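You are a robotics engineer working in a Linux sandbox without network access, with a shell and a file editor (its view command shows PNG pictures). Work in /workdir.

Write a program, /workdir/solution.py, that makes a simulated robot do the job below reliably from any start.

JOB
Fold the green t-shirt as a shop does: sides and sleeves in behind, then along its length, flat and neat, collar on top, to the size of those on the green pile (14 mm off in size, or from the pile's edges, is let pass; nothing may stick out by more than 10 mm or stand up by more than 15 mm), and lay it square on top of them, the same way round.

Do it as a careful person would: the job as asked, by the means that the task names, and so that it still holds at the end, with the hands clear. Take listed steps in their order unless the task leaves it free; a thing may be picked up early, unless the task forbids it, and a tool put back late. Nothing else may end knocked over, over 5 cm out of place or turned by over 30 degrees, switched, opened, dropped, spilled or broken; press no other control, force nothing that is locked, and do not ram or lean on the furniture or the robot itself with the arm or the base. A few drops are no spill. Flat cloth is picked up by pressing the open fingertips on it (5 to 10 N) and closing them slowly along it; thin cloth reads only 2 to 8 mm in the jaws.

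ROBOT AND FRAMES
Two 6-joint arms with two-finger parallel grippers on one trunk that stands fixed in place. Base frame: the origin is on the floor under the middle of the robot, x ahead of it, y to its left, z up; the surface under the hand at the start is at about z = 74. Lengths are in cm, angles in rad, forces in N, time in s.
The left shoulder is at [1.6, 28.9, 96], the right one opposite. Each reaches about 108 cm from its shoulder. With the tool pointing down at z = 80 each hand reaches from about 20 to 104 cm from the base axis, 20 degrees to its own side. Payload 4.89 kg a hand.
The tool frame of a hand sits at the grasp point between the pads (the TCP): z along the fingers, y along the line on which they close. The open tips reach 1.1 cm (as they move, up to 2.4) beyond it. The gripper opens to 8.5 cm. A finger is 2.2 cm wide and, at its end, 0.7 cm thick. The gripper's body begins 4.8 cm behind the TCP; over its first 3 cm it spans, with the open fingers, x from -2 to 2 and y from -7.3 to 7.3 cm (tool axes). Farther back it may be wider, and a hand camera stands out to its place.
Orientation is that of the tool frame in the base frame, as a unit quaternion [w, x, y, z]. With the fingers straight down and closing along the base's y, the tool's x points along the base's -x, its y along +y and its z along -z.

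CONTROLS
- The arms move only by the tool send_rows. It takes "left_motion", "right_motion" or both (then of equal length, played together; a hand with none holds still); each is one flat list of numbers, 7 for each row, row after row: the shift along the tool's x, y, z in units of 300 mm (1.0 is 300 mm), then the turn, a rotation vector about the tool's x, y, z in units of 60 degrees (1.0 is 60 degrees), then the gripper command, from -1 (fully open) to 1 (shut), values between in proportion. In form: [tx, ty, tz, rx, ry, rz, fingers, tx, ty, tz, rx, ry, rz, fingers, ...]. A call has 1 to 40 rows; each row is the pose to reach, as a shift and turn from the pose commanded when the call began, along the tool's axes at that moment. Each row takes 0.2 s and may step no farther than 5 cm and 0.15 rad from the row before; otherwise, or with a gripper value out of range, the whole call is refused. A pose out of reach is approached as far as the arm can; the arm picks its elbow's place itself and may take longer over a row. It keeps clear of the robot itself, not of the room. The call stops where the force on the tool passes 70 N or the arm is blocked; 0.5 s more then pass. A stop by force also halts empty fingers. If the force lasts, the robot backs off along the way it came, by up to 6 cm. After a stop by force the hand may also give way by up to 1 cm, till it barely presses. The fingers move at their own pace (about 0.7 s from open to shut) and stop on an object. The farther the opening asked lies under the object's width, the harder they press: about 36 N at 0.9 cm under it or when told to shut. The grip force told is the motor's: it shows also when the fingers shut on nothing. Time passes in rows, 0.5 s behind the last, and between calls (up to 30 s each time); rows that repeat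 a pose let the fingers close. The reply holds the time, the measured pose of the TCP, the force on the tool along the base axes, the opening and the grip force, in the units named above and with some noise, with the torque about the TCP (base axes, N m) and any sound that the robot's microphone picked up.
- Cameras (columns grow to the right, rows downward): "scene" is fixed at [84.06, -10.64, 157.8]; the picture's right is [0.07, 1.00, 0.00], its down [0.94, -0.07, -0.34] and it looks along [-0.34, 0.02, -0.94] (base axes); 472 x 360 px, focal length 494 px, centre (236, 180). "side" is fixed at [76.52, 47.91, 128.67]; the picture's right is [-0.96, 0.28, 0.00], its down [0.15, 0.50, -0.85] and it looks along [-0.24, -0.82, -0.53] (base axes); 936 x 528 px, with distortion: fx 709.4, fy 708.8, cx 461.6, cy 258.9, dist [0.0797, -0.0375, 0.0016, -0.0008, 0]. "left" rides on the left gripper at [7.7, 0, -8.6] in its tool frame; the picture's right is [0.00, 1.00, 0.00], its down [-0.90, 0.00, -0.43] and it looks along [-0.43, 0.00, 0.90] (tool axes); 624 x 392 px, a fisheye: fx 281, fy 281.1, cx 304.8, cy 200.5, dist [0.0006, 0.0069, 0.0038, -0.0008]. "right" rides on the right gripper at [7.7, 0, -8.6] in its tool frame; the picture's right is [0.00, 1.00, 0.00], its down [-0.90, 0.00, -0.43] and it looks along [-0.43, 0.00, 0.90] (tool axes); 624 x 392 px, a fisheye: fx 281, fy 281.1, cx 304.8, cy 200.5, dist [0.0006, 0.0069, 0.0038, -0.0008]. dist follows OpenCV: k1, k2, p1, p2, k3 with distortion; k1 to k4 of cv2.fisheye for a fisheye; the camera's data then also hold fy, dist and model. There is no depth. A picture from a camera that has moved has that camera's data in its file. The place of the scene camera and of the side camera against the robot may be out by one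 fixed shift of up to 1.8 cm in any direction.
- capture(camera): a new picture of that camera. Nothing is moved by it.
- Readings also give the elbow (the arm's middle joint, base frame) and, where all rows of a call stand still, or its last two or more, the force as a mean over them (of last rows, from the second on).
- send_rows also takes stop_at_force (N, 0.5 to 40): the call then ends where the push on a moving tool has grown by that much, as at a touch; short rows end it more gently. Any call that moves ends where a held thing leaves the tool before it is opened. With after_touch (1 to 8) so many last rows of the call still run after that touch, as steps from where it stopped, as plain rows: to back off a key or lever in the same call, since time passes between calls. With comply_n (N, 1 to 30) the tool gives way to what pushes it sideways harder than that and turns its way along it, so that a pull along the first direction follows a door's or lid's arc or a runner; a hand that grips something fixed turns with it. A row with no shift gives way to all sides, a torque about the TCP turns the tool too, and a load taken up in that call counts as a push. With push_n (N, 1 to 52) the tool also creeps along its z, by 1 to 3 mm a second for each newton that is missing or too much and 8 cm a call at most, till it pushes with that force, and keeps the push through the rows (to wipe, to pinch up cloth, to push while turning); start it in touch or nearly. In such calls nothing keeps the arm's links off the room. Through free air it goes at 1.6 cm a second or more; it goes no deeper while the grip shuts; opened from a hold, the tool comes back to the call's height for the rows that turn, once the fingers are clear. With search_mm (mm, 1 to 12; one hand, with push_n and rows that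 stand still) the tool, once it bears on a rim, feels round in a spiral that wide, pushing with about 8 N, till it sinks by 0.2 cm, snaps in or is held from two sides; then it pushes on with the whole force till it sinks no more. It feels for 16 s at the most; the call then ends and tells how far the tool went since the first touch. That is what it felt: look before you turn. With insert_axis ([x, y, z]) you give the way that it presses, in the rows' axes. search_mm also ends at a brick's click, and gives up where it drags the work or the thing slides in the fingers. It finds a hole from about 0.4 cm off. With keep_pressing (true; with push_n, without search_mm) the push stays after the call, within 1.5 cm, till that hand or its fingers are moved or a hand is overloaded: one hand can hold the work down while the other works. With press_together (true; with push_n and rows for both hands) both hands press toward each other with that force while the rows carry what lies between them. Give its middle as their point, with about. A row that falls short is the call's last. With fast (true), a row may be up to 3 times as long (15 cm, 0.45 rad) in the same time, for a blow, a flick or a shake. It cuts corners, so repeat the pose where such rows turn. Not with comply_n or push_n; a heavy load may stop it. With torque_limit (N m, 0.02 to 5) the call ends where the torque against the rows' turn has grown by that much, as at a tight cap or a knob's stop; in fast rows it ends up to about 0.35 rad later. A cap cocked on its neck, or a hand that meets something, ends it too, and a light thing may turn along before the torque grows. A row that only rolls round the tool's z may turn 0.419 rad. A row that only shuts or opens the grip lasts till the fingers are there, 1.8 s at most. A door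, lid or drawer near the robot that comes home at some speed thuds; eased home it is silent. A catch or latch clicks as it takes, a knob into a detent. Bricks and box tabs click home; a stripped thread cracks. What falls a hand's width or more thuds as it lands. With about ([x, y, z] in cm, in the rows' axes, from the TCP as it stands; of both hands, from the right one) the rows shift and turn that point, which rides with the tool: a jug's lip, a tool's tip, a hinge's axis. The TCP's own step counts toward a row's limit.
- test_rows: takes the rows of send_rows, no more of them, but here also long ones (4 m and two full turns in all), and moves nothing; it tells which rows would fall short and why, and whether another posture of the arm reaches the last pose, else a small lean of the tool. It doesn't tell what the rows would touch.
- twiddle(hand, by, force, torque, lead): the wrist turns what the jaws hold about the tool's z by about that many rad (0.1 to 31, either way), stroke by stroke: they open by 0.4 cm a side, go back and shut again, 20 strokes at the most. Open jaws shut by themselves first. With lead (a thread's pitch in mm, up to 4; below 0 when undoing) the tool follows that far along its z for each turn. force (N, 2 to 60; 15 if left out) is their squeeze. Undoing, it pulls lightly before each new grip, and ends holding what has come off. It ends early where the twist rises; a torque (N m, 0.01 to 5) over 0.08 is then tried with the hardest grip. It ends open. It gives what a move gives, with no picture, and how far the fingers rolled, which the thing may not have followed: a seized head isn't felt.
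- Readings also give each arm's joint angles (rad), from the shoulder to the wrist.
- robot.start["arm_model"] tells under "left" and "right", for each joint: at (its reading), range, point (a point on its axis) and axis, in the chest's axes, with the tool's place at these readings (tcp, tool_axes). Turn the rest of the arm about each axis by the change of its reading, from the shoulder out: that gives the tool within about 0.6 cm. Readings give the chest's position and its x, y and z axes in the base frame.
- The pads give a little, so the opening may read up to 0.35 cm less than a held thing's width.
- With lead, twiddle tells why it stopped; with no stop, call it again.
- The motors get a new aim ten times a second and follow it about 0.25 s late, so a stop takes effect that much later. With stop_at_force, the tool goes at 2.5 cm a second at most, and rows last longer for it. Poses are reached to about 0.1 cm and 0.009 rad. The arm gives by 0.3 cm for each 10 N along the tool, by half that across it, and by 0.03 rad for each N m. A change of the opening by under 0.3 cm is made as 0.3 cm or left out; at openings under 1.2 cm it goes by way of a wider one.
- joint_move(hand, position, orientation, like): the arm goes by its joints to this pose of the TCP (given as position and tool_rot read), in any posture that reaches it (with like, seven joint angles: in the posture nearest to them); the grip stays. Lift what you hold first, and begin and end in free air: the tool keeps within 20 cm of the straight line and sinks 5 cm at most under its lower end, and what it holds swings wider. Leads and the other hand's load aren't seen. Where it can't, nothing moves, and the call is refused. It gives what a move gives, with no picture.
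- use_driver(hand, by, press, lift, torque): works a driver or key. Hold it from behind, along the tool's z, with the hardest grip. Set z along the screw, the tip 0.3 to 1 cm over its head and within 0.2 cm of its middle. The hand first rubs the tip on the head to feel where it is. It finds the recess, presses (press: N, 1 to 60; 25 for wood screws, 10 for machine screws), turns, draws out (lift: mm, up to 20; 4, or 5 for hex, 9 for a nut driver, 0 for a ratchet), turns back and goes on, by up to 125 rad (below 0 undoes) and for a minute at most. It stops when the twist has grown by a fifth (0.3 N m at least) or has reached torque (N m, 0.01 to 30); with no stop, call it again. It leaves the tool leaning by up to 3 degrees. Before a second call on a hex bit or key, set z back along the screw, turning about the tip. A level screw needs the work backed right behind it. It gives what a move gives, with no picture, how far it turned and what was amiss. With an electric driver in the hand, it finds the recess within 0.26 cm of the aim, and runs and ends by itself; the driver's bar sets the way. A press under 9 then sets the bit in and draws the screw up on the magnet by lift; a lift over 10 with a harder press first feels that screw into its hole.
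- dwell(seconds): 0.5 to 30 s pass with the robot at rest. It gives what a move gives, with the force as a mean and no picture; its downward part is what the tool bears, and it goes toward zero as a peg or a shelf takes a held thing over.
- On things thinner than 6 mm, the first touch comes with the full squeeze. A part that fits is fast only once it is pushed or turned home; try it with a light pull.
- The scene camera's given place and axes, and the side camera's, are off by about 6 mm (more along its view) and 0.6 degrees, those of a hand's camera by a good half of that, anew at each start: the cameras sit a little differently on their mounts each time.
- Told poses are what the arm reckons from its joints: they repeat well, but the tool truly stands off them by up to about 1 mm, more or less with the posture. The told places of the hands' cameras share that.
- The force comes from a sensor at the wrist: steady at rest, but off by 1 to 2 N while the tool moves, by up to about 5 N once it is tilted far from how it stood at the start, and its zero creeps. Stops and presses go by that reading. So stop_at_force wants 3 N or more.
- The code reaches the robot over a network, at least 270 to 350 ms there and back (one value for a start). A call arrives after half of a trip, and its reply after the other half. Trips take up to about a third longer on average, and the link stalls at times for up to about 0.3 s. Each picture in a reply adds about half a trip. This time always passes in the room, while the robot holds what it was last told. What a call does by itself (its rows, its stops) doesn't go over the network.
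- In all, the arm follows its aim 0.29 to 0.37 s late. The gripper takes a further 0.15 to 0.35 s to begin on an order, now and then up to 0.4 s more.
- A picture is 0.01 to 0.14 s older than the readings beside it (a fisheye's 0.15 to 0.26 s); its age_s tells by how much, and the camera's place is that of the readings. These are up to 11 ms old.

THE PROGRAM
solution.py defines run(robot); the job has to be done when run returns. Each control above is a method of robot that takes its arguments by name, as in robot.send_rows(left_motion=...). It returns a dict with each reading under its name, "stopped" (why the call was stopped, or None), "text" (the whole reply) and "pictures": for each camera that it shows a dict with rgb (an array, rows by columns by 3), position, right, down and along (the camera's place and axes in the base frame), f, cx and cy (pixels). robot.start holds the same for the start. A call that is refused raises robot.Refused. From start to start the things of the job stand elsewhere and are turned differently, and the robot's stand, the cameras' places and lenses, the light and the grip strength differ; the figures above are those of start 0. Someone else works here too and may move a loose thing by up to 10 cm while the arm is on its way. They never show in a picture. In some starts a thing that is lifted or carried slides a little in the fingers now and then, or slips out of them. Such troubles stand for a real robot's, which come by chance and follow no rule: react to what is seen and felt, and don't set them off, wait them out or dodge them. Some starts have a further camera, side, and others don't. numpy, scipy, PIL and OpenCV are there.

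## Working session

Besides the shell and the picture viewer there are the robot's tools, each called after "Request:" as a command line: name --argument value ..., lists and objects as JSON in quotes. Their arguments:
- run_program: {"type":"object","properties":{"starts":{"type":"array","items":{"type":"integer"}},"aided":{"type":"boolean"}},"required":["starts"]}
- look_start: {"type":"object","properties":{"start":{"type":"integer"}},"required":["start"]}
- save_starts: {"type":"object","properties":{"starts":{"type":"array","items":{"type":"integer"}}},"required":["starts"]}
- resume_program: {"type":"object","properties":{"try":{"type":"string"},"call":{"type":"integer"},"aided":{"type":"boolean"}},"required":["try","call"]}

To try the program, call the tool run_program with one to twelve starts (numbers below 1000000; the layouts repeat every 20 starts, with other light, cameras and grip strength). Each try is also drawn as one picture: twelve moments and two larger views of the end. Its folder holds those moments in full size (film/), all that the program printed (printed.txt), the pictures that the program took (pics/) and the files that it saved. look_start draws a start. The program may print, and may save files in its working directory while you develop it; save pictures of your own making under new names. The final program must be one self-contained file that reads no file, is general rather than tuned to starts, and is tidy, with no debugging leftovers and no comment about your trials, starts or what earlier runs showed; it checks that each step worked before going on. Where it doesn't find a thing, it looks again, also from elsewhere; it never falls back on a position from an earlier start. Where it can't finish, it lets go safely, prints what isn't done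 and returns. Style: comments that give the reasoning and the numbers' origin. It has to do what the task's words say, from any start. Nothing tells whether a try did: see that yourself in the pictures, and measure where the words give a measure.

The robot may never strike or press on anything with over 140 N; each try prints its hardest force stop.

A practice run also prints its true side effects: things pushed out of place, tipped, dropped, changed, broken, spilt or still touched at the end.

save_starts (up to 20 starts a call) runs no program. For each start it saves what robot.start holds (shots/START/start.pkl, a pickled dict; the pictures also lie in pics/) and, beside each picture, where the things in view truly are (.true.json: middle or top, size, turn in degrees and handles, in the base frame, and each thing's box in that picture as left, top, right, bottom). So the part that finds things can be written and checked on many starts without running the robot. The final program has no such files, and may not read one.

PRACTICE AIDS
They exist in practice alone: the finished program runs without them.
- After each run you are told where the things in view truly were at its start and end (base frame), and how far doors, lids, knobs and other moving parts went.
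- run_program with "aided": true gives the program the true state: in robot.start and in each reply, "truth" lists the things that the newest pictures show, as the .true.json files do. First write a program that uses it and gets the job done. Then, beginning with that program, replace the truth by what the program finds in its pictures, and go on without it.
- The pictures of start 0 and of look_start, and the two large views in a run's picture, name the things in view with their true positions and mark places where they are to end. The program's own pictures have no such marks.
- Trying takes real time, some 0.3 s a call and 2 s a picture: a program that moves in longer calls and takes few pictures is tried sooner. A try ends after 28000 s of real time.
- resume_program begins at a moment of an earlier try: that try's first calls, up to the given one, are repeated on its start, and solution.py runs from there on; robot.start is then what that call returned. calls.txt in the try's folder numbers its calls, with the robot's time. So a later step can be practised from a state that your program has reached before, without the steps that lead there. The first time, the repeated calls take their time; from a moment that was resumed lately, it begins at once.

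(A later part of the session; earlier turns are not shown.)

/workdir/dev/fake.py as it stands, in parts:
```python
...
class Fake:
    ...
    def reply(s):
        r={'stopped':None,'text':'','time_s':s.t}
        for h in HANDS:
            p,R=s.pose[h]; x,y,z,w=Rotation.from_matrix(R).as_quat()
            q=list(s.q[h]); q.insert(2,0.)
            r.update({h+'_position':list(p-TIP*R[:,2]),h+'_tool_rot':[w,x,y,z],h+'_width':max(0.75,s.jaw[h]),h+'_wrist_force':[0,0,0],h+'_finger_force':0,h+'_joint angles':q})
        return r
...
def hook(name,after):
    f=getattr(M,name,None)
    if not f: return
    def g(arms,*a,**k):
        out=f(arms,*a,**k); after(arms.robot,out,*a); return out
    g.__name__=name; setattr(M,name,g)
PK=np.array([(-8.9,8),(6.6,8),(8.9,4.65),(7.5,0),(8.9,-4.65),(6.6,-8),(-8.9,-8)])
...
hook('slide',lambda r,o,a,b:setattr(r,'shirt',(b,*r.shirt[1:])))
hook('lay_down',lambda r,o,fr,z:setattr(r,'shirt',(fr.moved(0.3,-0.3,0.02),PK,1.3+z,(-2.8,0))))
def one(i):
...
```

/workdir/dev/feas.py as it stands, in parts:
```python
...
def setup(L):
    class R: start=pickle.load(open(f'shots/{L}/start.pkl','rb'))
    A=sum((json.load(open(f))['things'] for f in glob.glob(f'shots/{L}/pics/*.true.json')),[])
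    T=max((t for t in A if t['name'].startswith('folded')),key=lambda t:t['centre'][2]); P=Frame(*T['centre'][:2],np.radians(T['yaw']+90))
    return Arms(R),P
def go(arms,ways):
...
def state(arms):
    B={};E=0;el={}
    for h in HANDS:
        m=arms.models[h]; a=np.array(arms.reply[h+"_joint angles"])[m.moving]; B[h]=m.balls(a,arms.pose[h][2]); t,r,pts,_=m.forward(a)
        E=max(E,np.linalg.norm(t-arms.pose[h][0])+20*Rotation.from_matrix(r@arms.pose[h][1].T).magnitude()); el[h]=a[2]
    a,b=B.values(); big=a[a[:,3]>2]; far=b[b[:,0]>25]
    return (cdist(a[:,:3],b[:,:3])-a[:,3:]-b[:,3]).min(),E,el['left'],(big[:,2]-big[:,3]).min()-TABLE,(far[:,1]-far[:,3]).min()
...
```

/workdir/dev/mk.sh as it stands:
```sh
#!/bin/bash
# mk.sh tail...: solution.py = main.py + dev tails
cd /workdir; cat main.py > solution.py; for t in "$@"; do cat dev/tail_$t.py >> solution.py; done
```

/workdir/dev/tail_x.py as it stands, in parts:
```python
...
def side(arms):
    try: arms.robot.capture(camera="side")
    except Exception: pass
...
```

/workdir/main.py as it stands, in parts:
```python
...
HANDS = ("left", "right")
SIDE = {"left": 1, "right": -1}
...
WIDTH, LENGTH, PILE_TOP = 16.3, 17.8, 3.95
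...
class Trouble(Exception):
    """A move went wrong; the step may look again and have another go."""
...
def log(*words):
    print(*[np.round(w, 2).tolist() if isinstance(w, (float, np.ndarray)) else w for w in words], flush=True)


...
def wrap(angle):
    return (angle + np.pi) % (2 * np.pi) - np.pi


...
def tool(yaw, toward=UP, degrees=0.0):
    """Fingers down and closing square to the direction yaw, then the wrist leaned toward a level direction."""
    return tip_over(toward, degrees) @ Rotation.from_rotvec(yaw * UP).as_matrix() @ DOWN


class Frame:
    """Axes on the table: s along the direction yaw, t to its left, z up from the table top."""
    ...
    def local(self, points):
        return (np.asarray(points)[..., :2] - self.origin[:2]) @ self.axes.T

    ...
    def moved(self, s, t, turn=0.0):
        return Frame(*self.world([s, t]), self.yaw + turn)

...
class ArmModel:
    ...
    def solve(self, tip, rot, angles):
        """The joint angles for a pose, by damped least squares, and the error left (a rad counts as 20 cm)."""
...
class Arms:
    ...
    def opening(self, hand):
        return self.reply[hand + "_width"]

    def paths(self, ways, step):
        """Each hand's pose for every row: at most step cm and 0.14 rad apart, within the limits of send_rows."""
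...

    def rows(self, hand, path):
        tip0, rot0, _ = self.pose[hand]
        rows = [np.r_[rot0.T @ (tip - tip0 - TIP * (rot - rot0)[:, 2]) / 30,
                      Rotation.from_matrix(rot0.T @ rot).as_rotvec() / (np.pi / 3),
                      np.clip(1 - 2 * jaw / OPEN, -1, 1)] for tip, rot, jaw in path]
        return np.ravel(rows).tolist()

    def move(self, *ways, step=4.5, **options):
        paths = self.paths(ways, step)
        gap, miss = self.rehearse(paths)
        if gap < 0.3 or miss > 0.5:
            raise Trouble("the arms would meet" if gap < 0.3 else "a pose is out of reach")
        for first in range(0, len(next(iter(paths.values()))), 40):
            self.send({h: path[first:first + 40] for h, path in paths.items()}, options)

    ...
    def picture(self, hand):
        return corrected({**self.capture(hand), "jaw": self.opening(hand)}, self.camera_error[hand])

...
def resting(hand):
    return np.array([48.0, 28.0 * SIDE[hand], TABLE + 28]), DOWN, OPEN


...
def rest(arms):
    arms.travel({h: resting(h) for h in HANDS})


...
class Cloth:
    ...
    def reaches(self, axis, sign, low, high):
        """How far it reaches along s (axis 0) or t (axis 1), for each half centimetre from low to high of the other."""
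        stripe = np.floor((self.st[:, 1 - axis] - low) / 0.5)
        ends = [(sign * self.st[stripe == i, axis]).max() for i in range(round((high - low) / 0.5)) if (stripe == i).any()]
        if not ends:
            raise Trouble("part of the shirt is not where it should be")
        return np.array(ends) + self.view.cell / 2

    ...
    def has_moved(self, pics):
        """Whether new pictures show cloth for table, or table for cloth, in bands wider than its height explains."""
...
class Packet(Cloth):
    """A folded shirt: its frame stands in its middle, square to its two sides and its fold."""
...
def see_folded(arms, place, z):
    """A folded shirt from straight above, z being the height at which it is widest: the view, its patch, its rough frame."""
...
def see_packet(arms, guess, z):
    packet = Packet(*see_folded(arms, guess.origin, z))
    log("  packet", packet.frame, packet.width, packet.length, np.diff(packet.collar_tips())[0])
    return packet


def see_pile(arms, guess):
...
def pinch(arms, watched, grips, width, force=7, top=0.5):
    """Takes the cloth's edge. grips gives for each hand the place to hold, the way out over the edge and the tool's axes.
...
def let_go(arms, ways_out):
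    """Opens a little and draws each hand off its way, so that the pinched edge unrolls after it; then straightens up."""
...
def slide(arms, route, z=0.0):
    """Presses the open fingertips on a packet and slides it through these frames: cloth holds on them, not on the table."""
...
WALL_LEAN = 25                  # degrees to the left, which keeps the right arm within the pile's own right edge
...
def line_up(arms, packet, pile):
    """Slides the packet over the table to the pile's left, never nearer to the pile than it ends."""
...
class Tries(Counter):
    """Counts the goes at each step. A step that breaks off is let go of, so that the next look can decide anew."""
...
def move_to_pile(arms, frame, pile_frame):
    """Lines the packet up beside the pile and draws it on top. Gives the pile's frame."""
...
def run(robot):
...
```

```bash
cd /workdir; sed -n 420,680p main.py
```

```text
    """The frame that lays a polygon best on border points, and how far each point then lies from it."""
    gaps, rim = gauge(polygon), rim[::max(1, len(rim) // 800)]
    if len(rim) < 50:
        raise Trouble("too little of the cloth's edge is in view")
    best = least_squares(lambda p: gaps(Frame(*p).local(rim)), [*guess.origin[:2], guess.yaw],
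                         loss="cauchy", f_scale=0.4, x_scale=[1, 1, 0.05], max_nfev=60)
    return Frame(*best.x), np.abs(best.fun)


def calibrate(arms, shirt, pics):
    """Finds how the right hand's camera sits on its mount, which may put things out by 1 cm. Tells whether it could.

    Seen with the hand turned either way, the open shirt's outline seems to lie in different places unless that is right.
    """
    middle, gaps, rays = np.minimum(shirt(18, 0), (61, 4, TABLE)), gauge(SHIRT), []    # farther off is out of reach
    pics = pics + [look_from(arms, middle + 32 * UP - 9 * unit(yaw), tool(yaw)) for yaw in (-1.5, 1.5)]
    for pic in pics:
        view = TopView([pic], shirt(18, 0), (26, 28), 0.2, 0.125)
        rim = view.rim(view.green & view.within(shirt, SHIRT, 2))[::3]
        ray = np.c_[rim, np.full(len(rim), TABLE + 0.2)] - pic["position"]
        rays.append(ray[np.hypot(ray[:, 0], ray[:, 1]) < -0.9 * ray[:, 2]] @ np.array([pic[key] for key in CAMERA_AXES]).T)

    def misfit(p):
        parts = [p[:3], 50 * p[3:6]]    # the error is expected to be some 0.3 cm and 0.006 rad
        for pic, ray in zip(pics, rays):
            pic = corrected(pic, p[:6])
            ray = ray @ np.array([pic[key] for key in CAMERA_AXES])
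            parts.append(gaps(Frame(*p[6:]).local(pic["position"] + ray * (TABLE + 0.2 - pic["position"][2]) / ray[:, 2:])))
        return np.concatenate(parts)

    best = least_squares(misfit, [0] * 6 + [*shirt.origin[:2], shirt.yaw], loss="soft_l1", f_scale=0.3,
                         x_scale=[1, 1, 1, 0.02, 0.02, 0.02, 1, 1, 0.05], max_nfev=60)
    agreed = len(best.fun) > 600 and np.percentile(np.abs(best.fun), 85) < 0.4
    log("  camera", best.x[:3], np.degrees(best.x[3:6]), len(best.fun), np.percentile(np.abs(best.fun), 85))
    if agreed:
        arms.camera_error["right"] = best.x[:6]
    return agreed


class Cloth:
    """A green patch of a top view, measured in a frame."""

    def __init__(self, view, mask, frame):
        self.view, self.mask, self.frame = view, mask, frame
        self.st = frame.local(view.xy[mask])

    def reaches(self, axis, sign, low, high):
        """How far it reaches along s (axis 0) or t (axis 1), for each half centimetre from low to high of the other."""
        stripe = np.floor((self.st[:, 1 - axis] - low) / 0.5)
        ends = [(sign * self.st[stripe == i, axis]).max() for i in range(round((high - low) / 0.5)) if (stripe == i).any()]
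        if not ends:
            raise Trouble("part of the shirt is not where it should be")
        return np.array(ends) + self.view.cell / 2

    def edge(self, axis, sign, low, high):
        return sign * np.median(self.reaches(axis, sign, low, high))

    def collar_tips(self):
        return np.array([self.reaches(0, 1, low, low + 4.5).max() for low in (-7, 2.5)])

    def has_moved(self, pics):
        """Whether new pictures show cloth for table, or table for cloth, in bands wider than its height explains."""
        old = self.view
        new = TopView(pics, old.middle, old.half, old.z, old.cell)
        own, other = (ndimage.distance_transform_edt(~mask) * old.cell for mask in (self.mask, old.green & ~self.mask))
        changed = (self.mask & ~old.print & new.table) | (old.table & new.green & (own < 3) & (other > 4))
        changed &= new.slant < 1.1
        wide = ndimage.binary_opening(changed, iterations=old.cells(0.8))
        if old.area(wide) > VERB:
            log("  moved?", old.area(changed), old.area(wide), "of", old.area(self.mask & (new.slant < 1.1)))
        return old.area(wide) > 12


class Packet(Cloth):
    """A folded shirt: its frame stands in its middle, square to its two sides and its fold."""

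    def __init__(self, view, mask, frame):
        for _ in range(3):
            Cloth.__init__(self, view, mask, frame)
            left, right, fold = self.reaches(1, 1, -6, 5), self.reaches(1, -1, -6, 5), self.reaches(0, -1, -6, 6)
            slopes = [np.polyfit(0.5 * np.arange(len(ends)), ends, 1)[0] for ends in (left, -right, fold)]
            collar = np.mean(self.collar_tips())
            self.width, self.length = np.median(left) + np.median(right), collar + np.median(fold)
            frame = frame.moved((collar - np.median(fold)) / 2, (np.median(left) - np.median(right)) / 2, np.arctan(np.mean(slopes)))
        Cloth.__init__(self, view, mask, frame)


def collar_ahead(frame, marks):
    """A folded shirt is nearly square. Its print lies on the half toward the fold, which tells the collar end."""
    if not len(marks):
        return frame
    return min((frame.moved(0, 0, k * np.pi / 2) for k in range(4)), key=lambda turned: turned.local(marks)[:, 0].mean())


def see_folded(arms, place, z):
    """A folded shirt from straight above, z being the height at which it is widest: the view, its patch, its rough frame."""
    for _ in range(3):
        view = TopView([look_down(arms, place, z)], place, (24, 24), z)
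        mask = view.patch(place)
        eye, place = place, view.xy[mask].mean(0)
        if np.linalg.norm(place - eye[:2]) < 2:
            break
    yaw = np.radians(cv2.minAreaRect(view.xy[mask].astype(np.float32))[2])
    return view, mask, collar_ahead(Frame(*place, yaw), view.xy[view.print & mask])


def see_packet(arms, guess, z):
    packet = Packet(*see_folded(arms, guess.origin, z))
    log("  packet", packet.frame, packet.width, packet.length, np.diff(packet.collar_tips())[0])
    return packet


def see_pile(arms, guess):
    view, mask, rough = see_folded(arms, guess.origin, PILE_TOP - 0.75)
    frame, gaps = fit(view.rim(mask), FOLDED, rough)
    log("  pile", frame, np.percentile(gaps, 90))
    if np.percentile(gaps, 90) > 1:
        raise Trouble("the pile's outline is not clear")
    return Cloth(view, mask, frame)


def survey(arms):
    """Finds the open shirt and the pile. Gives their frames and the places of all else that isn't bare table."""
    pics, found = [], None
    for places in ([(45, -12), (75, -12)], [(45, 10), (75, 10), (60, -25)], [(45, -5), (75, -5), (60, -25)]):
        pics = [look_wide(arms, place) for place in places] + ([] if found else pics)
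        view = TopView(pics, (60, -5), (42, 58), 0.3, 0.25)
        raised = TopView(pics, (60, -5), (42, 58), PILE_TOP - 1, 0.25)
        with suppress(Trouble):
            shirt = fit(view.rim(view.green), SHIRT, view.match(view.green, SHIRT))[0]
            pile = raised.match(raised.green & ~raised.within(shirt, SHIRT, 3), FOLDED)
            if view.green[view.within(shirt, SHIRT)].mean() > 0.85 and raised.green[raised.within(pile, FOLDED)].mean() > 0.85:
                others = ndimage.binary_opening(view.seen & ~view.table & ~view.green, iterations=view.cells(1))
                found = shirt, collar_ahead(pile, raised.xy[raised.print & raised.within(pile, FOLDED)]), view.xy[others]
                if calibrate(arms, shirt, pics):
                    break
    if not found:
        raise GiveUp("the open shirt and the pile were not both found")
    return found


def outline(sides_in):
    """The shirt's outline with none, the left or both of its sides folded in."""
    s, t = dense(SHIRT, 0.5).T
    half = np.interp(s, [2, 26], [HALF_HEM, HALF_YOKE])
    return np.c_[s, np.clip(t, -half if sides_in > 1 else None, half if sides_in else np.inf)]


class Shirt(Cloth):
    """The shirt before its last fold, in a frame that stands at the middle of its hem."""

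    def __init__(self, view, mask, guess):
        fits, rim = [], view.rim(mask)
        for sides_in in range(3):
            polygon = outline(sides_in)
            rough = view.match(mask, polygon)
            if sides_in == 2 and abs(wrap(rough.yaw - guess.yaw)) > np.pi / 2:    # a strip's two ends are much alike
                rough = rough.moved(SHIRT_LENGTH, 0, np.pi)
            frame = fit(rim, polygon, rough)[0]
            inside = view.within(frame, polygon) & view.seen
            fits.append(((inside & mask).sum() / (inside | mask).sum(), sides_in, frame))
        self.likeness, self.sides_in, frame = max(fits, key=lambda entry: entry[0])
        Cloth.__init__(self, view, mask, frame)
        self.face_up = view.area(view.print & mask) > 6    # the print has some 15 cm2
        self.hem, self.collar = self.edge(0, -1, -6, 6), np.mean(self.collar_tips())


def see_shirt(arms, guess, pile):
    middle = guess(18, 0)
    for _ in range(3):
        view = TopView([look_wide(arms, middle)], middle, (32, 34), 0.35, 0.125)
        # The pile is green too. From over the shirt its top seems to lie farther off than its foot, never nearer.
        shirt = Shirt(view, view.patch(middle, barred=view.within(pile, FOLDED, 1.0)), guess)
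        eye, middle = middle, shirt.frame(18, 0)
        if np.linalg.norm(middle - eye) < 3.5:
            break
    log("  shirt", shirt.frame, shirt.sides_in, shirt.likeness, shirt.collar - shirt.hem)
    return shirt


# ---------------------------------------------------------------- handling cloth

def pinch(arms, watched, grips, width, force=7, top=0.5):
    """Takes the cloth's edge. grips gives for each hand the place to hold, the way out over the edge and the tool's axes.

    The inner finger stands still on the place. The outer one starts beyond the edge and slides in along the table,
    so every layer is pushed up between the pads. top is the height from which the hand feels its way down.
    """
    def above(z):
        return {h: (place + out * width / 2 + z * UP, rot, width) for h, (place, out, rot) in grips.items()}

    arms.travel(above(top + 9))
    arms.move({**above(top + 9), "rows": 2})
    pics = [arms.picture(h) for h in grips]
    if any(cloth.has_moved(pics) for cloth in watched):
        raise Trouble("something has been moved")
    arms.move(above(top + 0.2), step=3)
    arms.move({**above(top + 0.2), "rows": 7}, push_n=force)
    shut = {h: (arms.pose[h][0] - out * (width / 2 - 0.15), arms.pose[h][1], 0.0) for h, (_, out, _) in grips.items()}
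    arms.move({**shut, "rows": 8}, {**shut, "rows": 2}, push_n=force)
    check_held(arms, grips)


def check_held(arms, hands):
    if min(arms.opening(h) for h in hands) < HELD:
        raise Trouble("the cloth is not in the jaws")


def let_go(arms, ways_out):
    """Opens a little and draws each hand off its way, so that the pinched edge unrolls after it; then straightens up."""
    def off(out, up, keep_lean):
        poses = {}
        for h, way in ways_out.items():
            tip, rot, _ = held[h]
            lean = Rotation.align_vectors([-UP], [rot[:, 2]])[0].as_rotvec()
            poses[h] = (tip + out * way + up * UP, Rotation.from_rotvec((1 - keep_lean) * lean).as_matrix() @ rot, 2.2)
        return poses

    held = dict(arms.pose)
    arms.move({**off(0, 0.4, 1), "rows": 2}, {**off(0, 0.4, 1), "rows": 2}, off(2.6, 3, 0.85), off(2.6, 10, 0.3), step=2.5)


def swing(arms, travels, inward, lean, end_height, fullness, tilts):
    """Carries held edges over a fold: each by its travel, along half an ellipse that is fullness as high as a circle.

    The wrists lean ahead toward the end, so the edge is laid down rather than curled back; tilts leans them aside too.
    """
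    held, ways = dict(arms.pose), []
    for f in np.arange(1, 9) / 8:
        late, way = max(0.0, (f - 0.3) / 0.7), {}
        for h, travel in travels.items():
            tip, rot, _ = held[h]
            height = end_height * f + (fullness * travel / 2 + 0.5) * np.sin(f * np.pi)
            tip = np.r_[tip[:2], TABLE + height] + inward * travel * (1 - np.cos(f * np.pi)) / 2
            way[h] = (tip, tip_over(tilts.get(h, UP), 8 * late) @ tip_over(inward, lean * late) @ rot, 0.0)
        ways.append(way)
    arms.move(*ways, step=2)
    let_go(arms, {h: inward for h in travels})


def slide(arms, route, z=0.0):
    """Presses the open fingertips on a packet and slides it through these frames: cloth holds on them, not on the table."""
    def at(frame, height):
        return {"right": fingertips(frame(0, 0, height), frame.yaw)}

    arms.travel(at(route[0], z + 8))
    arms.move(at(route[0], z + 1.3), step=2)
    arms.move({**at(route[0], z + 1.3), "rows": 6}, push_n=3)
    height = arms.pose["right"][0][2] - TABLE + TIP - OPEN_TIP
    arms.move(*[at(frame, height) for frame in route[1:]], {**at(route[-1], height), "rows": 2}, step=1.2, push_n=3)
    arms.move(at(route[-1], z + 10), step=2.5)


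def over_packet(frame, s, t, z, lean, rows=1):
    """A way point with the right hand's open fingertips in line along a packet, and the wrist leaned to its left."""
    return {"right": fingertips(frame(s, t, z), frame.yaw + np.pi / 2, frame.across, lean), "rows": rows}


def pat(arms, frame, z, lean):
    """Creases the folds of a packet that lies at the height z with the open fingertips, which takes 1 cm off its loops.
```

```bash
cd /workdir; sed -n 680,924p main.py; cat dev/tail_truth.py dev/tail_x.py
```

```text
    The stack gives to about 0.6 cm; aiming 0.4 cm lower makes some 10 N.
    """
    def at(s, t, height, rows=1):
        return over_packet(frame, s, t, z + height, lean, rows)

    spots = [(-2.7, 6.4), (-0.3, 6.4), (2.0, 6.4), (1.2, 2), (1.2, -2), (2.0, -6.4), (-0.3, -6.4), (-2.7, -6.4), (-2.9, -2), (-2.9, 2)]
    arms.travel({"right": at(*spots[0], 7)["right"]})
    for s, t in spots:
        arms.move(at(s, t, 4.4), at(s, t, 4.4), at(s, t, 0.2, 2), at(s, t, 0.2, 2))
        arms.move(at(s, t, 4.4))
    arms.move(at(0, 0, 9))


# ---------------------------------------------------------------- the steps

SLOPE = np.radians(29.5)        # of the shoulder line
HOLD_S, HOLD_T = 27.75, 15.0    # 2 cm in from the shoulder line, midway along the sleeve
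STAGE = 23.0                    # the packet waits this far to the left of the pile's middle
WALL_LEAN = 25                  # degrees to the left, which keeps the right arm within the pile's own right edge


def choose_place(pile, others):
    """Where to lay the shirt face down: hem away from the robot, as near the middle as the other things allow."""
    things = cKDTree(np.vstack([others, pile.world(dense(FOLDED * 1.08, 0.5))]))
    places = [Frame(72.5, y, np.pi) for y in np.arange(-6, 8.1, 0.5)]

    def worth(place):
        return min(things.query(place.world(dense(SHIRT, 0.5)))[0].min(), 4) - 0.15 * abs(place.origin[1])

    return max(places, key=worth)


def turn_over(arms, shirt, place):
    """Lifts the shirt by its shoulders, lets the hem touch down and lays it toward the robot, face down."""
    def holding(frame, s, z, rolled, leaned, spread):
        """The tools turn with the cloth: leaned over the shoulder line, and rolled about the line between the hands."""
        poses = {}
        for h in HANDS:
            out = frame.yaw + SIDE[h] * SLOPE
            rot = tip_over(-frame.along, rolled) @ tool(out - SIDE[h] * np.pi / 2, unit(out), leaned)
            poses[h] = (frame(s, SIDE[h] * (HOLD_T + spread), z), rot, 0.0)
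        return poses

    start, end = shirt.frame, place.moved(0, 0, np.pi)
    pinch(arms, [shirt], {h: (tip, unit(start.yaw + SIDE[h] * SLOPE), rot)
                          for h, (tip, rot, _) in holding(start, HOLD_S, 0, 0, 0, 0).items()}, 3.2)
    hang = holding(end, 3.5, HOLD_S + 2, 135, 95, 0.7)
    arms.move(holding(start, HOLD_S - 1, 3, 30, 25, 0), holding(start, HOLD_S - 3, 9, 60, 50, 0.3),
              holding(start, HOLD_S - 6, 22, 95, 75, 0.5), holding(end, 0, HOLD_S + 2.5, 135, 95, 0.7), hang,
              {**hang, "rows": 3}, step=2.5)
    arms.move(holding(end, -0.5, HOLD_S - 1, 135, 95, 0.7), holding(end, -11, HOLD_S - 7.5, 135, 95, 0.7),
              holding(end, 7.5 - HOLD_S, 12, 145, 108, 0.7), holding(end, 1.8 - HOLD_S, 5, 165, 132, 0.5),
              holding(end, -0.2 - HOLD_S, 1.5, 172, 141, 0.4), step=2)
    let_go(arms, {h: unit(place.yaw - SIDE[h] * SLOPE) for h in HANDS})
    return place


def smooth(arms, shirt):
    """Pulls out a ridge that the swag between the hands has left: one hand holds the hem, the other strokes the yoke."""
    def at(shift, z):
        return {h: fingertips(shirt.frame(s, 0, z), shirt.frame.yaw + np.pi) for h, s in (("left", 4), ("right", 27.5 + shift))}

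    by = SHIRT_LENGTH - (shirt.collar - shirt.hem) + 0.6
    arms.travel(at(0, 6))
    arms.move(at(0, 0.6))
    arms.move({**at(0, 0.6), "rows": 6}, push_n=4)
    z = np.mean([arms.pose[h][0][2] for h in HANDS]) - TABLE + TIP - OPEN_TIP
    arms.move(at(by, z), {**at(by, z), "rows": 2}, step=0.8, push_n=4)
    arms.move(at(by, 8))


def fold_side(arms, shirt, side):
    """Folds in one side of the face-down shirt: one hand takes the corner of the hem, the other the sleeve's tip."""
    frame, out = shirt.frame, side * shirt.frame.across
    near = "left" if out[1] > 0 else "right"    # the arms cross least where the side's own one takes the sleeve
    far = HANDS[near == "left"]
    hem_t = side * shirt.edge(1, side, shirt.hem + 1, shirt.hem + 4) - 2.1
    tip = shirt.st[np.argmax(shirt.st @ [0.25, side * 0.97])]
    sleeve_t = side * tip[1] - 2.5
    rot = tool(frame.yaw + np.pi)
    pinch(arms, [shirt], {far: (frame(shirt.hem + 2, side * hem_t), out, rot), near: (frame(tip[0] - 0.6, side * sleeve_t), out, rot)}, 3.0)
    swing(arms, {far: 2 * (hem_t - HALF_HEM + 0.15), near: 2 * (sleeve_t - HALF_YOKE)}, -out, 42, 1.3, 0.8, {near: frame.along})
    rest(arms)


def far_hand(frame):
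    """The hand that reaches farthest along a frame's line."""
    return "left" if frame.origin[1] > 1 else "right"


def fold_length(arms, strip):
    """Carries the collar over to the hem. One wide pinch below the neck also clamps both sleeves, which cross there."""
    frame, hem, collar = strip.frame, strip.hem, strip.collar
    middle = (strip.edge(1, 1, collar - 12, collar - 3) + strip.edge(1, -1, collar - 12, collar - 3)) / 2
    log("  strip", middle, strip.reaches(1, 1, 2, 29)[::17], strip.reaches(1, -1, 2, 29)[::17])
    # The wrist leans outward so that the outer finger reaches the table while the inner one stands on six layers.
    hand, rot = far_hand(frame), tool(frame.yaw - np.pi / 2, frame.along, 8)
    rest(arms)
    pinch(arms, [strip], {hand: (frame(collar - 7.5, middle), frame.along, rot)}, 7.2, force=8, top=0.3)
    swing(arms, {hand: collar - hem - 12.85}, -frame.along, 45, 3, 0.95, {})
    return frame.moved(hem + LENGTH / 2 - 2.4, middle, np.pi)


def stroke_collar(arms, frame):
    """Tips over a collar that has stayed curled back: one hand holds the fold, the other strokes out over the collar."""
    stroker = far_hand(frame)
    holder = HANDS[stroker == "left"]

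    def at(s, z, lifted=0.0):
        return {holder: fingertips(frame(-5.5, 0, 0.4 + lifted), frame.yaw, -frame.along, 40),
                stroker: fingertips(frame(s, 0, z + lifted), frame.yaw, frame.along, 20 - s)}

    rest(arms)
    arms.travel(at(0.5, 2.6, 8))
    arms.move(at(0.5, 2.6), {**at(0.5, 2.6), "rows": 2}, at(6, 2.0), at(11, 1.4), step=1.5)
    arms.move(at(11, 1.4, 8), step=2.5)
    rest(arms)


def line_up(arms, packet, pile):
    """Slides the packet over the table to the pile's left, never nearer to the pile than it ends."""
    s, t = pile.local(packet.origin)
    route = [packet, pile.moved(0, STAGE)]
    if t < STAGE - 2 and abs(s) > 5:
        route.insert(1, pile.moved(np.clip(s, -18, 18), STAGE))
    slide(arms, route)


def draw_onto_pile(arms, packet, pile):
    """Takes the middle of the packet's right edge and draws it up onto the pile. Hung free, it would spring open."""
    def at(t, z, lean, jaw=0.0):
        return {"right": (pile.frame(0.35, t, z), tool(pile.frame.yaw, pile.frame.across, lean), jaw)}

    hold, out = 3.1 - packet.width / 2, -packet.frame.across
    pinch(arms, [packet, pile], {"right": (packet.frame(0.35, hold), out, tool(packet.frame.yaw, out, 10))}, 4.4, force=6, top=0.7)
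    log("  held", arms.opening("right"))
    if arms.opening("right") < 0.5:    # both halves read 0.6 to 0.8 cm, the upper one alone about half of that
        let_go(arms, {"right": out})
        raise Trouble("the lower half is not in the jaws")
    t, end = pile.frame.local(arms.pose["right"][0])[1], hold - 0.35
    arms.move(at(t - 1.5, 4, 0), at(t - 4.5, 8, 0), at(9, 11, 0), at(5, 13, 5), at(1.2, 14.7, 12), at(-1.2, 13.6, 18),
              at(hold + 1.5, 10.5, 26), step=1.5)
    arms.move(at(end + 0.4, PILE_TOP + 3, 28), at(end, PILE_TOP + 1.2, 28), step=1)
    arms.move({**at(end - 1, PILE_TOP + 2, 28, 4), "rows": 4}, {**at(end - 1, PILE_TOP + 2, 28, 4), "rows": 2},
              at(end - 1.3, PILE_TOP + 6, 28, 4), at(end + 4, PILE_TOP + 14, 28, 4), step=2.5)
    return pile.frame


def nudge(arms, frame, goal):
    """Shifts the packet a little on the pile, under the open fingertips."""
    def at(where, height, rows=1):
        return over_packet(where, 0, 0, PILE_TOP + height, WALL_LEAN, rows)

    arms.travel({"right": at(frame, 7)["right"]})
    arms.move(at(frame, 0.35), at(frame, 0.35, 3), at(goal, 0.35, 6), at(goal, 0.35, 3), step=2)
    arms.move(at(goal, 9), step=2.5)


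# ---------------------------------------------------------------- the job

class Tries(Counter):
    """Counts the goes at each step. A step that breaks off is let go of, so that the next look can decide anew."""

    def go(self, limit, step, arms, *arguments):
        self[step] += 1
        if self[step] > limit:
            raise GiveUp(f"{step.__name__.replace('_', ' ')} did not work in {limit} goes")
        try:
            return step(arms, *arguments)
        except Trouble as trouble:
            print(f"Broke off {step.__name__.replace('_', ' ')}: {trouble}")
            withdraw(arms)
            return None


def fold(arms, frame, pile, others):
    """Looks at the shirt and does the step that its shape calls for, up to the last fold. Gives the packet's frame."""
    tries = Tries()
    while True:
        shirt = see_shirt(arms, frame, pile)
        frame = shirt.frame
        if shirt.likeness < 0.75:
            raise GiveUp("the shirt lies crumpled")
        if shirt.face_up:
            frame = tries.go(4, turn_over, arms, shirt, choose_place(pile, others)) or frame
        elif not shirt.sides_in and shirt.collar - shirt.hem < SHIRT_LENGTH - 0.6 and tries[smooth] < 2:
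            tries.go(2, smooth, arms, shirt)
        elif shirt.sides_in < 2:
            tries.go(6, fold_side, arms, shirt, -1 if shirt.sides_in else 1)
        elif packet := tries.go(3, fold_length, arms, shirt):
            return packet


def flatten(arms, frame):
    """Sees that the collar lies flat, and creases the folds."""
    tries = Tries()
    packet = see_packet(arms, frame, 2.0)
    while tries[stroke_collar] < 2 and (packet.length < 16.8 or np.ptp(packet.collar_tips()) > 0.7):
        tries.go(2, stroke_collar, arms, packet.frame)
        packet = see_packet(arms, packet.frame, 2.0)
    tries.go(1, pat, arms, packet.frame, 0, 0)
    return packet.frame


def move_to_pile(arms, frame, pile_frame):
    """Lines the packet up beside the pile and draws it on top. Gives the pile's frame."""
    tries = Tries()
    while True:
        pile = see_pile(arms, pile_frame)
        packet = see_packet(arms, frame, 1.3)
        frame, pile_frame = packet.frame, pile.frame
        off, skew = pile_frame.local(frame.origin) - [0, STAGE], np.degrees(wrap(frame.yaw - pile_frame.yaw))
        if np.abs(off).max() > 0.8 or abs(skew) > 2:
            tries.go(4, line_up, arms, frame, pile_frame)
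            frame = pile_frame.moved(0, STAGE)
        elif tries.go(3, draw_onto_pile, arms, packet, pile):
            return pile_frame


def square_up(arms, pile):
    """Measures the laid packet against the pile's rectangle, and shifts it till it lies in the middle."""
    for goes_left in (2, 1, 0):
        view, mask, _ = see_folded(arms, pile.origin, PILE_TOP + 1.1)
        packet, st = Packet(view, mask, pile), pile.local(view.xy[mask])
        low, high = np.percentile(st, [0.1, 99.9], axis=0)
        off, skew = (low + high) / 2, wrap(packet.frame.yaw - pile.yaw)
        log("  laid", low, high, np.degrees(skew))
        if not goes_left or (np.abs(off).max() < 0.25 and abs(np.degrees(skew)) < 2):
            break
        nudge(arms, pile.moved(*off, skew), pile)


def run(robot):
    arms = Arms(robot)
    try:
        shirt, pile, others = survey(arms)
        packet = flatten(arms, fold(arms, shirt, pile, others))
        pile = move_to_pile(arms, packet, pile)
        see_packet(arms, pile, PILE_TOP + 1.3)
        pat(arms, pile, PILE_TOP, WALL_LEAN)
        square_up(arms, pile)
    except (GiveUp, Trouble, robot.Refused) as reason:
        print("The shirt is not folded and on the pile:", reason)
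    withdraw(arms)


# ---- dev tail
def _capture(self, hand):
    r = self.robot.capture(camera=hand)
    self.truth = r.get("truth", [])
    return r["pictures"][hand]
Arms.capture = _capture
def _wrap(f):
    def g(arms, *a, **k):
        out = f(arms, *a, **k)
        for t in arms.truth:
            if t["name"] == "green t-shirt": print("    top %.2f" % (t["top_z"] - TABLE), end="", flush=True)
        return out
    return g
see_folded = _wrap(see_folded)

# ---- dev helpers
def tips(arms, tag=""):
    r = arms.robot.capture(camera="scene")
    for t in r.get("truth", []):
        if t["name"] == "green t-shirt":
            c = t["own_corners"]; print("   ", tag, "tips", c[2], c[3], "hem", c[0], c[1], "top %.2f" % (t["top_z"] - TABLE), flush=True); break
def slab(arms, tag=""):
    r = arms.robot.capture(camera="right"); seen = set()
    for t in r.get("truth", []):
        if t["name"].startswith("folded") and t["centre"][2] > 76 and not seen: seen.add(1); print("   ", tag, "slab", t["centre"], t.get("yaw_deg", t.get("yaw")), arms.reply["right_wrist_force"], flush=True)
def side(arms):
    try: arms.robot.capture(camera="side")
    except Exception: pass
def graze(arms, x, y, yaw, hand="right", dist=22, z=1.6):
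    R = tool(yaw, -unit(yaw), 48); p = np.array([x, y, TABLE + z]) - unit(yaw) * (dist - 12)
    o = HANDS[hand == "left"]
    arms.travel({o: resting(o), hand: (p + 10 * UP, R, 8.5)}); arms.move({hand: (p, R, 8.5)}, {hand: (p, R, 8.5), "rows": 2}); arms.picture(hand); arms.move({hand: (p + 10 * UP, R, 8.5)})
```

```bash
cd /workdir; cat > dev/t14.py <<'E'
import sys; sys.path.insert(0,'dev')
from feas import *
def at(fr,t,z,lean,roll=0,jaw=0.):
    return fr(0.35,t,z), tool(fr.yaw,fr.across,lean)@Rotation.from_rotvec([0,-np.radians(roll),0]).as_matrix(), jaw
print(np.round(at(Frame(0,0,0),0,0,0,30)[1][:,2],2))
def test(L,P,roll,short):
    arms,P0=setup(L); P=P or P0; K=Frame(65,2,0)
    go(arms,[{'left':resting('left'),'right':resting('right')},{'left':at(K,4.7,0,12,roll),'right':at(K,-4.7,0,-12)}])
    g0=state(arms)
    go(arms,[{'left':at(K,4.4,8.3,48,roll),'right':at(K,-3,13.5,5)},{'left':at(P.moved(0,12),4.4,8.3,48,roll),'right':at(P.moved(0,12),-3,13.5,5)}])
    g1=state(arms)
    F=P.moved(0,1.5+short)
    go(arms,[{'left':at(F,4.4,5.8,52,roll),'right':at(F,-2.8,11.2,14)}])
    g,e,el,zb,ym=state(arms)
    return 'g%4.1f/%4.1f %s'%(min(g0[0],g1[0]),g,'el%.2f'%el if e<0.3 else 'X%5.1f'%e)
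for L in (0,14,1,10,7,12,19):
    print(L)
    for roll in (0,15,25,35,45):
        print('  ',roll,' | '.join(test(L,None,roll,s) for s in (0,2,4,6,8)))
E
OMP_NUM_THREADS=1 python3 dev/t14.py
```

```text
[ 0.5   0.   -0.87]
0
   0 g 0.9/31.7 X 51.4 | g 0.9/30.3 X 49.3 | g 0.9/28.9 X 47.2 | g 0.9/27.5 X 45.4 | g 0.9/26.3 X 43.6
   15 g 1.5/22.4 X 34.9 | g 1.5/ 4.7 X  3.4 | g 1.5/13.1 X 18.8 | g 1.5/14.9 X 22.6 | g 1.5/11.6 X 15.9
   25 g 2.3/ 9.7 X  9.7 | g 2.3/ 4.4 X  0.9 | g 2.3/ 4.1 el0.18 | g 2.3/ 4.1 el0.30 | g 2.3/ 4.1 el0.39
   35 g 3.4/ 4.9 el0.22 | g 3.4/ 4.9 el0.35 | g 3.4/ 4.9 el0.44 | g 3.4/ 4.9 el0.51 | g 3.4/ 4.9 el0.57
   45 g 4.6/ 5.9 el0.36 | g 4.6/ 5.8 el0.46 | g 4.6/ 5.8 el0.53 | g 4.6/ 5.8 el0.60 | g 4.6/ 5.8 el0.65
14
   0 g 0.9/ 3.2 el0.47 | g 0.9/ 3.2 el0.51 | g 0.9/ 3.2 el0.55 | g 0.9/ 3.2 el0.58 | g 0.9/ 3.2 el0.61
   15 g 1.5/ 3.5 el0.86 | g 1.5/ 3.5 el0.90 | g 1.5/ 3.5 el0.93 | g 1.5/ 3.5 el0.95 | g 1.5/ 3.5 el0.98
   25 g 2.3/ 4.1 el0.99 | g 2.3/ 4.1 el1.02 | g 2.3/ 4.1 el1.05 | g 2.3/ 4.1 el1.08 | g 2.3/ 4.1 el1.11
   35 g 3.4/ 4.9 el1.07 | g 3.4/ 4.9 el1.10 | g 3.4/ 4.9 el1.13 | g 3.4/ 4.9 el1.16 | g 3.4/ 4.9 el1.19
   45 g 4.6/ 5.8 el1.11 | g 4.6/ 5.8 el1.14 | g 4.6/ 5.8 el1.18 | g 4.6/ 5.8 el1.20 | g 4.6/ 5.8 el1.23
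1
   0 g 0.9/ 3.2 el1.13 | g 0.9/ 3.2 el1.20 | g 0.9/ 3.2 el1.27 | g 0.9/ 3.2 el1.34 | g 0.9/ 3.2 el1.40
   15 g 1.5/ 3.5 el1.21 | g 1.5/ 3.5 el1.28 | g 1.5/ 3.5 el1.35 | g 1.5/ 3.5 el1.42 | g 1.5/ 3.5 el1.48
   25 g 2.3/ 4.1 el1.22 | g 2.3/ 4.1 el1.30 | g 2.3/ 4.1 el1.37 | g 2.3/ 4.1 el1.43 | g 2.3/ 4.1 el1.50
   35 g 3.4/ 4.9 el1.19 | g 3.4/ 4.9 el1.27 | g 3.4/ 4.9 el1.34 | g 3.4/ 4.9 el1.41 | g 3.4/ 4.9 el1.48
   45 g 4.6/ 5.8 el1.12 | g 4.6/ 5.8 el1.20 | g 4.6/ 5.8 el1.28 | g 4.6/ 5.8 el1.35 | g 4.6/ 5.8 el1.42
10
   0 g 0.9/ 3.2 el1.15 | g 0.9/ 3.2 el1.22 | g 0.9/ 3.2 el1.28 | g 0.9/ 3.2 el1.34 | g 0.9/ 3.2 el1.39
   15 g 1.5/ 3.5 el1.26 | g 1.5/ 3.5 el1.33 | g 1.5/ 3.5 el1.39 | g 1.5/ 3.5 el1.44 | g 1.5/ 3.5 el1.50
   25 g 2.3/ 4.1 el1.29 | g 2.3/ 4.1 el1.36 | g 2.3/ 4.1 el1.42 | g 2.3/ 4.1 el1.48 | g 2.3/ 4.1 el1.53
   35 g 3.4/ 4.9 el1.29 | g 3.4/ 4.9 el1.36 | g 3.4/ 4.9 el1.42 | g 3.4/ 4.9 el1.48 | g 3.4/ 4.9 el1.54
   45 g 4.6/ 5.8 el1.25 | g 4.6/ 5.8 el1.31 | g 4.6/ 5.8 el1.38 | g 4.6/ 5.8 el1.44 | g 4.6/ 5.8 el1.50
7
   0 g 0.9/ 3.2 el1.21 | g 0.9/ 3.2 el1.29 | g 0.9/ 3.2 el1.37 | g 0.9/ 3.2 el1.45 | g 0.9/ 3.2 el1.52
   15 g 1.5/ 3.5 el1.20 | g 1.5/ 3.5 el1.28 | g 1.5/ 3.5 el1.36 | g 1.5/ 3.5 el1.44 | g 1.5/ 3.5 el1.51
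   25 g 2.3/ 4.1 el1.14 | g 2.3/ 4.1 el1.23 | g 2.3/ 4.1 el1.31 | g 2.3/ 4.1 el1.39 | g 2.3/ 4.1 el1.47
   35 g 3.4/ 4.9 el1.04 | g 3.4/ 4.9 el1.14 | g 3.4/ 4.9 el1.23 | g 3.4/ 4.9 el1.31 | g 3.4/ 4.9 el1.39
   45 g 4.6/ 5.8 el0.90 | g 4.6/ 5.8 el1.00 | g 4.6/ 5.8 el1.10 | g 4.6/ 5.8 el1.19 | g 4.6/ 5.8 el1.27
12
   0 g 0.9/ 3.2 el1.02 | g 0.9/ 3.2 el1.06 | g 0.9/ 3.2 el1.09 | g 0.9/ 3.2 el1.12 | g 0.9/ 3.2 el1.15
   15 g 1.5/ 3.5 el1.22 | g 1.5/ 3.5 el1.26 | g 1.5/ 3.5 el1.29 | g 1.5/ 3.5 el1.33 | g 1.5/ 3.5 el1.36
   25 g 2.3/ 4.1 el1.30 | g 2.3/ 4.1 el1.34 | g 2.3/ 4.1 el1.37 | g 2.3/ 4.1 el1.41 | g 2.3/ 4.1 el1.44
   35 g 3.4/ 4.9 el1.35 | g 3.4/ 4.9 el1.39 | g 3.4/ 4.9 el1.42 | g 3.4/ 4.9 el1.46 | g 3.4/ 4.9 el1.49
   45 g 4.6/ 5.8 el1.36 | g 4.6/ 5.8 el1.40 | g 4.6/ 5.8 el1.44 | g 4.6/ 5.8 el1.48 | g 4.6/ 5.8 el1.51
19
   0 g 0.9/ 3.2 el1.71 | g 0.9/ 3.2 el1.77 | g 0.9/ 3.2 el1.82 | g 0.9/ 3.2 el1.87 | g 0.9/ 3.2 el1.91
   15 g 1.5/ 3.5 el1.78 | g 1.5/ 3.5 el1.83 | g 1.5/ 3.5 el1.88 | g 1.5/ 3.5 el1.93 | g 1.5/ 3.5 el1.98
   25 g 2.3/ 4.1 el1.79 | g 2.3/ 4.1 el1.84 | g 2.3/ 4.1 el1.90 | g 2.3/ 4.1 el1.95 | g 2.3/ 4.1 el2.00
   35 g 3.4/ 4.9 el1.77 | g 3.4/ 4.9 el1.82 | g 3.4/ 4.9 el1.88 | g 3.4/ 4.9 el1.93 | g 3.4/ 4.9 el1.98
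   45 g 4.6/ 5.8 el1.71 | g 4.6/ 5.8 el1.77 | g 4.6/ 5.8 el1.83 | g 4.6/ 5.8 el1.88 | g 4.6/ 5.8 el1.94
```

```bash
cd /workdir; cp main.py dev/main_058.py; python3 - <<'E'
import re
s=open('main.py').read()
a=s.index('def line_up(arms'); b=s.index('# ---------------------------------------------------------------- the job')
new='''class Carry:
    """The poses of two hands that hold a packet by the middles of its sides: t, height and the wrist's lean to the left.

    The grippers have room beside each other only if the left one is low and leans far out. Where that puts the pile out of
    its reach, its wrist is also rolled back toward the robot, and at the worst it lets go short of its place.
    """

    def __init__(self, arms, pile):
        for self.roll, self.short in ((0, 0), (15, 0), (30, 0), (35, 2.5), (45, 3), (45, 6), (45, 10)):
            if arms.reaches("left", self.lowered(pile)["left"]):
                break

    def pose(self, hand, frame, t, z, lean, jaw=0.0):
        roll = np.radians(self.roll) * (hand == "left")
        corner = 1.1 * np.sin(roll)    # a rolled finger holds with its lower corner
        return frame(0.35 + corner, t, z + corner), tool(frame.yaw, frame.across, lean) @ Rotation.from_rotvec([0, -roll, 0]).as_matrix(), jaw

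    def both(self, frame, right, left):
        return {"right": self.pose("right", frame, *right), "left": self.pose("left", frame, *left)}

    def half_raised(self, frame):
        return self.both(frame, (-4.6, 5, -10), (4.4, 2.5, 25))

    def raised(self, frame):
        """The packet sags between the hands, which keeps it shut, and its belly clears the pile by about 1 cm."""
        return self.both(frame, (-3, 13.5, 5), (4.4, 8.3, 48))

    def lowered(self, pile):
        """The left edge has come down on the pile."""
        return self.both(pile.moved(0, 1.5 + self.short), (-2.8, 11.2, 14), (4.4, PILE_TOP + 1.85, 52))


def carry_to_pile(arms, packet, pile):
    """Carries the packet over the pile with both hands and lays it down from left to right. Gives where it then lies.

    Nothing is dragged over the pile's edge, as its top shirt lies loose.
    """
    def holds():
        return min(arms.opening(h) for h in HANDS) > 0.45    # both halves read 0.6 to 0.8 cm, the upper one alone half that

    def put_back(frame, reason):
        print("Putting the shirt down again:", reason)
        arms.move(carry.raised(frame), carry.half_raised(frame), carry.both(frame, (-hold, 1.2, -12), (hold, 1.2, 12)), step=1.5)
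        let_go(arms, {h: SIDE[h] * frame.across for h in HANDS})
        return frame

    rest(arms)
    carry, hold, start, goal = Carry(arms, pile.frame), packet.width / 2 - 2.9, packet.frame, pile.frame
    log("  carry", carry.roll, carry.short)
    grips = carry.both(start, (-hold, 0, -12), (hold, 0, 12))
    pinch(arms, [packet], {h: (tip, SIDE[h] * start.across, rot) for h, (tip, rot, _) in grips.items()}, 4.2, force=6, top=0.7)
    log("  held", arms.opening("left"), arms.opening("right"))
    if not holds():
        let_go(arms, {h: SIDE[h] * start.across for h in HANDS})
        raise Trouble("the lower half is not in the jaws")
    arms.move(carry.half_raised(start), carry.raised(start), step=1.5)
    if not holds():
        return put_back(start, "it has slipped")
    beside = carry.raised(goal.moved(0, 12 + carry.short))
    arms.move(beside, {**beside, "rows": 2}, step=2.5)
    log("  held", arms.opening("left"), arms.opening("right"))
    if not holds():
        return put_back(start, "it has slipped")
    if pile.has_moved([arms.picture("right")], other_cloth=True):
        return put_back(start, "the pile has been moved")
    arms.move(carry.both(goal.moved(0, 4 + carry.short), (-3, 13, 10), (4.4, 7.8, 50)), carry.lowered(goal), step=1.5)
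    lay_down(arms, carry, goal, hold)
    return goal


def lay_down(arms, carry, pile, hold):
    """The left hand lets go and leaves to its side. The right one lays the rest down and draws off as the edge unrolls."""
    def left(t, z, lean, rows=1):
        return {"left": carry.pose("left", pile, t + carry.short, PILE_TOP + z, lean, 2.2), "rows": rows}

    def right(t, z, lean, jaw=0.0, rows=1):
        return {"right": carry.pose("right", pile, t, PILE_TOP + z, lean, jaw), "rows": rows}

    arms.move(left(6.2, 2.25, 52, 2), left(6.2, 2.25, 52, 2), left(9.5, 4, 48), left(20, 14, 30), step=2.5)
    end = -hold - 0.75
    arms.move(right(-3.3, 5.55, WALL_LEAN), right(end + 0.4, 3, 28), right(end, 1.2, 28), step=1)
    arms.move(right(end - 1, 2, 28, 4, 4), right(end - 1, 2, 28, 4, 2), right(end - 1.3, 6, 28, 4), right(end + 2, 14, 28, 4), step=2.5)


'''
s=s[:a]+new+s[b:]
a=s.index('def slide(arms'); b=s.index('def over_packet')
s=s[:a]+s[b:]
s=s.replace('STAGE = 23.0                    # the packet waits this far to the left of the pile\'s middle\n','')
a=s.index('def move_to_pile('); b=s.index('def run(robot)')
s=s[:a]+'''def move_to_pile(arms, frame, pile_frame):
    """Measures the packet and the pile anew for each go at carrying. Gives the pile's frame."""
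    tries = Tries()
    while True:
        packet = see_packet(arms, frame, 1.3)
        pile = see_pile(arms, pile_frame)
        frame, pile_frame = packet.frame, pile.frame
        if tries.go(4, carry_to_pile, arms, packet, pile) is pile_frame:
            return pile_frame


def square_up(arms, pile):
    view, mask, _ = see_folded(arms, pile.origin, PILE_TOP + 1.1)
    packet, st = Packet(view, mask, pile), pile.local(view.xy[mask])
    low, high = np.percentile(st, [0.1, 99.9], axis=0)
    log("  laid", low, high, np.degrees(wrap(packet.frame.yaw - pile.yaw)))


'''+s[b:]
s=s.replace("        see_packet(arms, pile, PILE_TOP + 1.3)\n","        square_up(arms, pile)\n")
s=s.replace('''    def rows(self, hand, path):''','''    def reaches(self, hand, pose):
        """Whether an arm gets to a pose with its elbow still bent by 0.35 rad, which leaves it 1 cm of reach to spare."""
        model = self.models[hand]
        angles = np.array(self.reply[hand + "_joint angles"])[model.moving]
        for tip, rot, _ in self.paths([{hand: pose}], 9)[hand]:
            angles, error = model.solve(tip, rot, angles)
        return error < 0.1 and abs(angles[2]) > 0.35

    def rows(self, hand, path):''')
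s=s.replace('''    def has_moved(self, pics):''','''    def has_moved(self, pics, other_cloth=False):''')
s=s.replace('''        changed = (self.mask & ~old.print & new.table) | (old.table & new.green & (own < 3) & (other > 4))
''','''        changed = self.mask & ~old.print & new.table
        if not other_cloth:
            changed |= old.table & new.green & (own < 3) & (other > 4)
''')
open('main.py','w').write(s)
f=open('dev/fake.py').read()
f=f.replace("hook('lay_down',lambda r,o,fr,z:setattr(r,'shirt',(fr.moved(0.3,-0.3,0.02),PK,1.3+z,(-2.8,0))))","hook('lay_down',lambda r,o,c,fr,z:setattr(r,'shirt',(fr.moved(0.3,-0.3,0.02),PK,5.2,(-2.8,0))))")
open('dev/fake.py','w').write(f)
E
dev/mk.sh; time OMP_NUM_THREADS=1 python3 dev/fake.py | cut -c1-220
```

```text
0 calls 124 t 275 cpu 6 gap 2.1 table 2.7 ymin -60.5 ik 0.05 |  
1 calls 124 t 272 cpu 6 gap 2.1 table 2.7 ymin -50.4 ik 0.05 |  
2 calls 124 t 273 cpu 6 gap 2.1 table 2.7 ymin -51.7 ik 0.05 |  
3 calls 124 t 275 cpu 6 gap 1.7 table 2.7 ymin -47.0 ik 0.05 |  
4 calls 124 t 273 cpu 7 gap 2.0 table 2.8 ymin -50.3 ik 0.05 |  
5 calls 124 t 272 cpu 7 gap 2.1 table 2.7 ymin -50.6 ik 0.05 |  
6 calls 124 t 273 cpu 8 gap 2.1 table 2.7 ymin -50.8 ik 0.05 |  
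7 calls 124 t 273 cpu 8 gap 2.1 table 2.7 ymin -55.4 ik 0.05 | pat 3.7 
8 calls 124 t 272 cpu 8 gap 2.1 table 2.7 ymin -50.6 ik 0.05 |  
9 calls 124 t 273 cpu 7 gap 2.1 table 2.7 ymin -53.9 ik 0.05 | pat 4.0 
10 calls 124 t 271 cpu 8 gap 2.1 table 2.7 ymin -49.4 ik 0.05 |  
11 calls 124 t 273 cpu 7 gap 2.1 table 2.7 ymin -51.1 ik 0.05 |  
12 calls 124 t 273 cpu 7 gap 2.1 table 2.7 ymin -53.9 ik 0.05 | pat 3.9 
13 calls 124 t 272 cpu 8 gap 2.1 table 2.7 ymin -50.6 ik 0.05 |  
14 calls 124 t 272 cpu 7 gap 2.1 table 2.7 ymin -49.4 ik 0.05 |  
15 calls 124 t 273 cpu 8 gap 2.1 table 2.7 ymin -52.1 ik 0.05 |  
16 calls 124 t 274 cpu 7 gap 2.1 table 2.7 ymin -56.0 ik 0.05 |  
17 calls 124 t 272 cpu 7 gap 2.0 table 2.8 ymin -51.1 ik 0.05 |  
18 calls 124 t 272 cpu 7 gap 2.1 table 2.7 ymin -48.2 ik 0.05 |  
19 calls 124 t 275 cpu 7 gap 2.1 table 2.7 ymin -51.7 ik 0.05 |  
real	1m13.071s
user	2m16.161s
sys	0m7.219s
```

```bash
cd /workdir; dev/mk.sh truth
```

```text
(no output)
```

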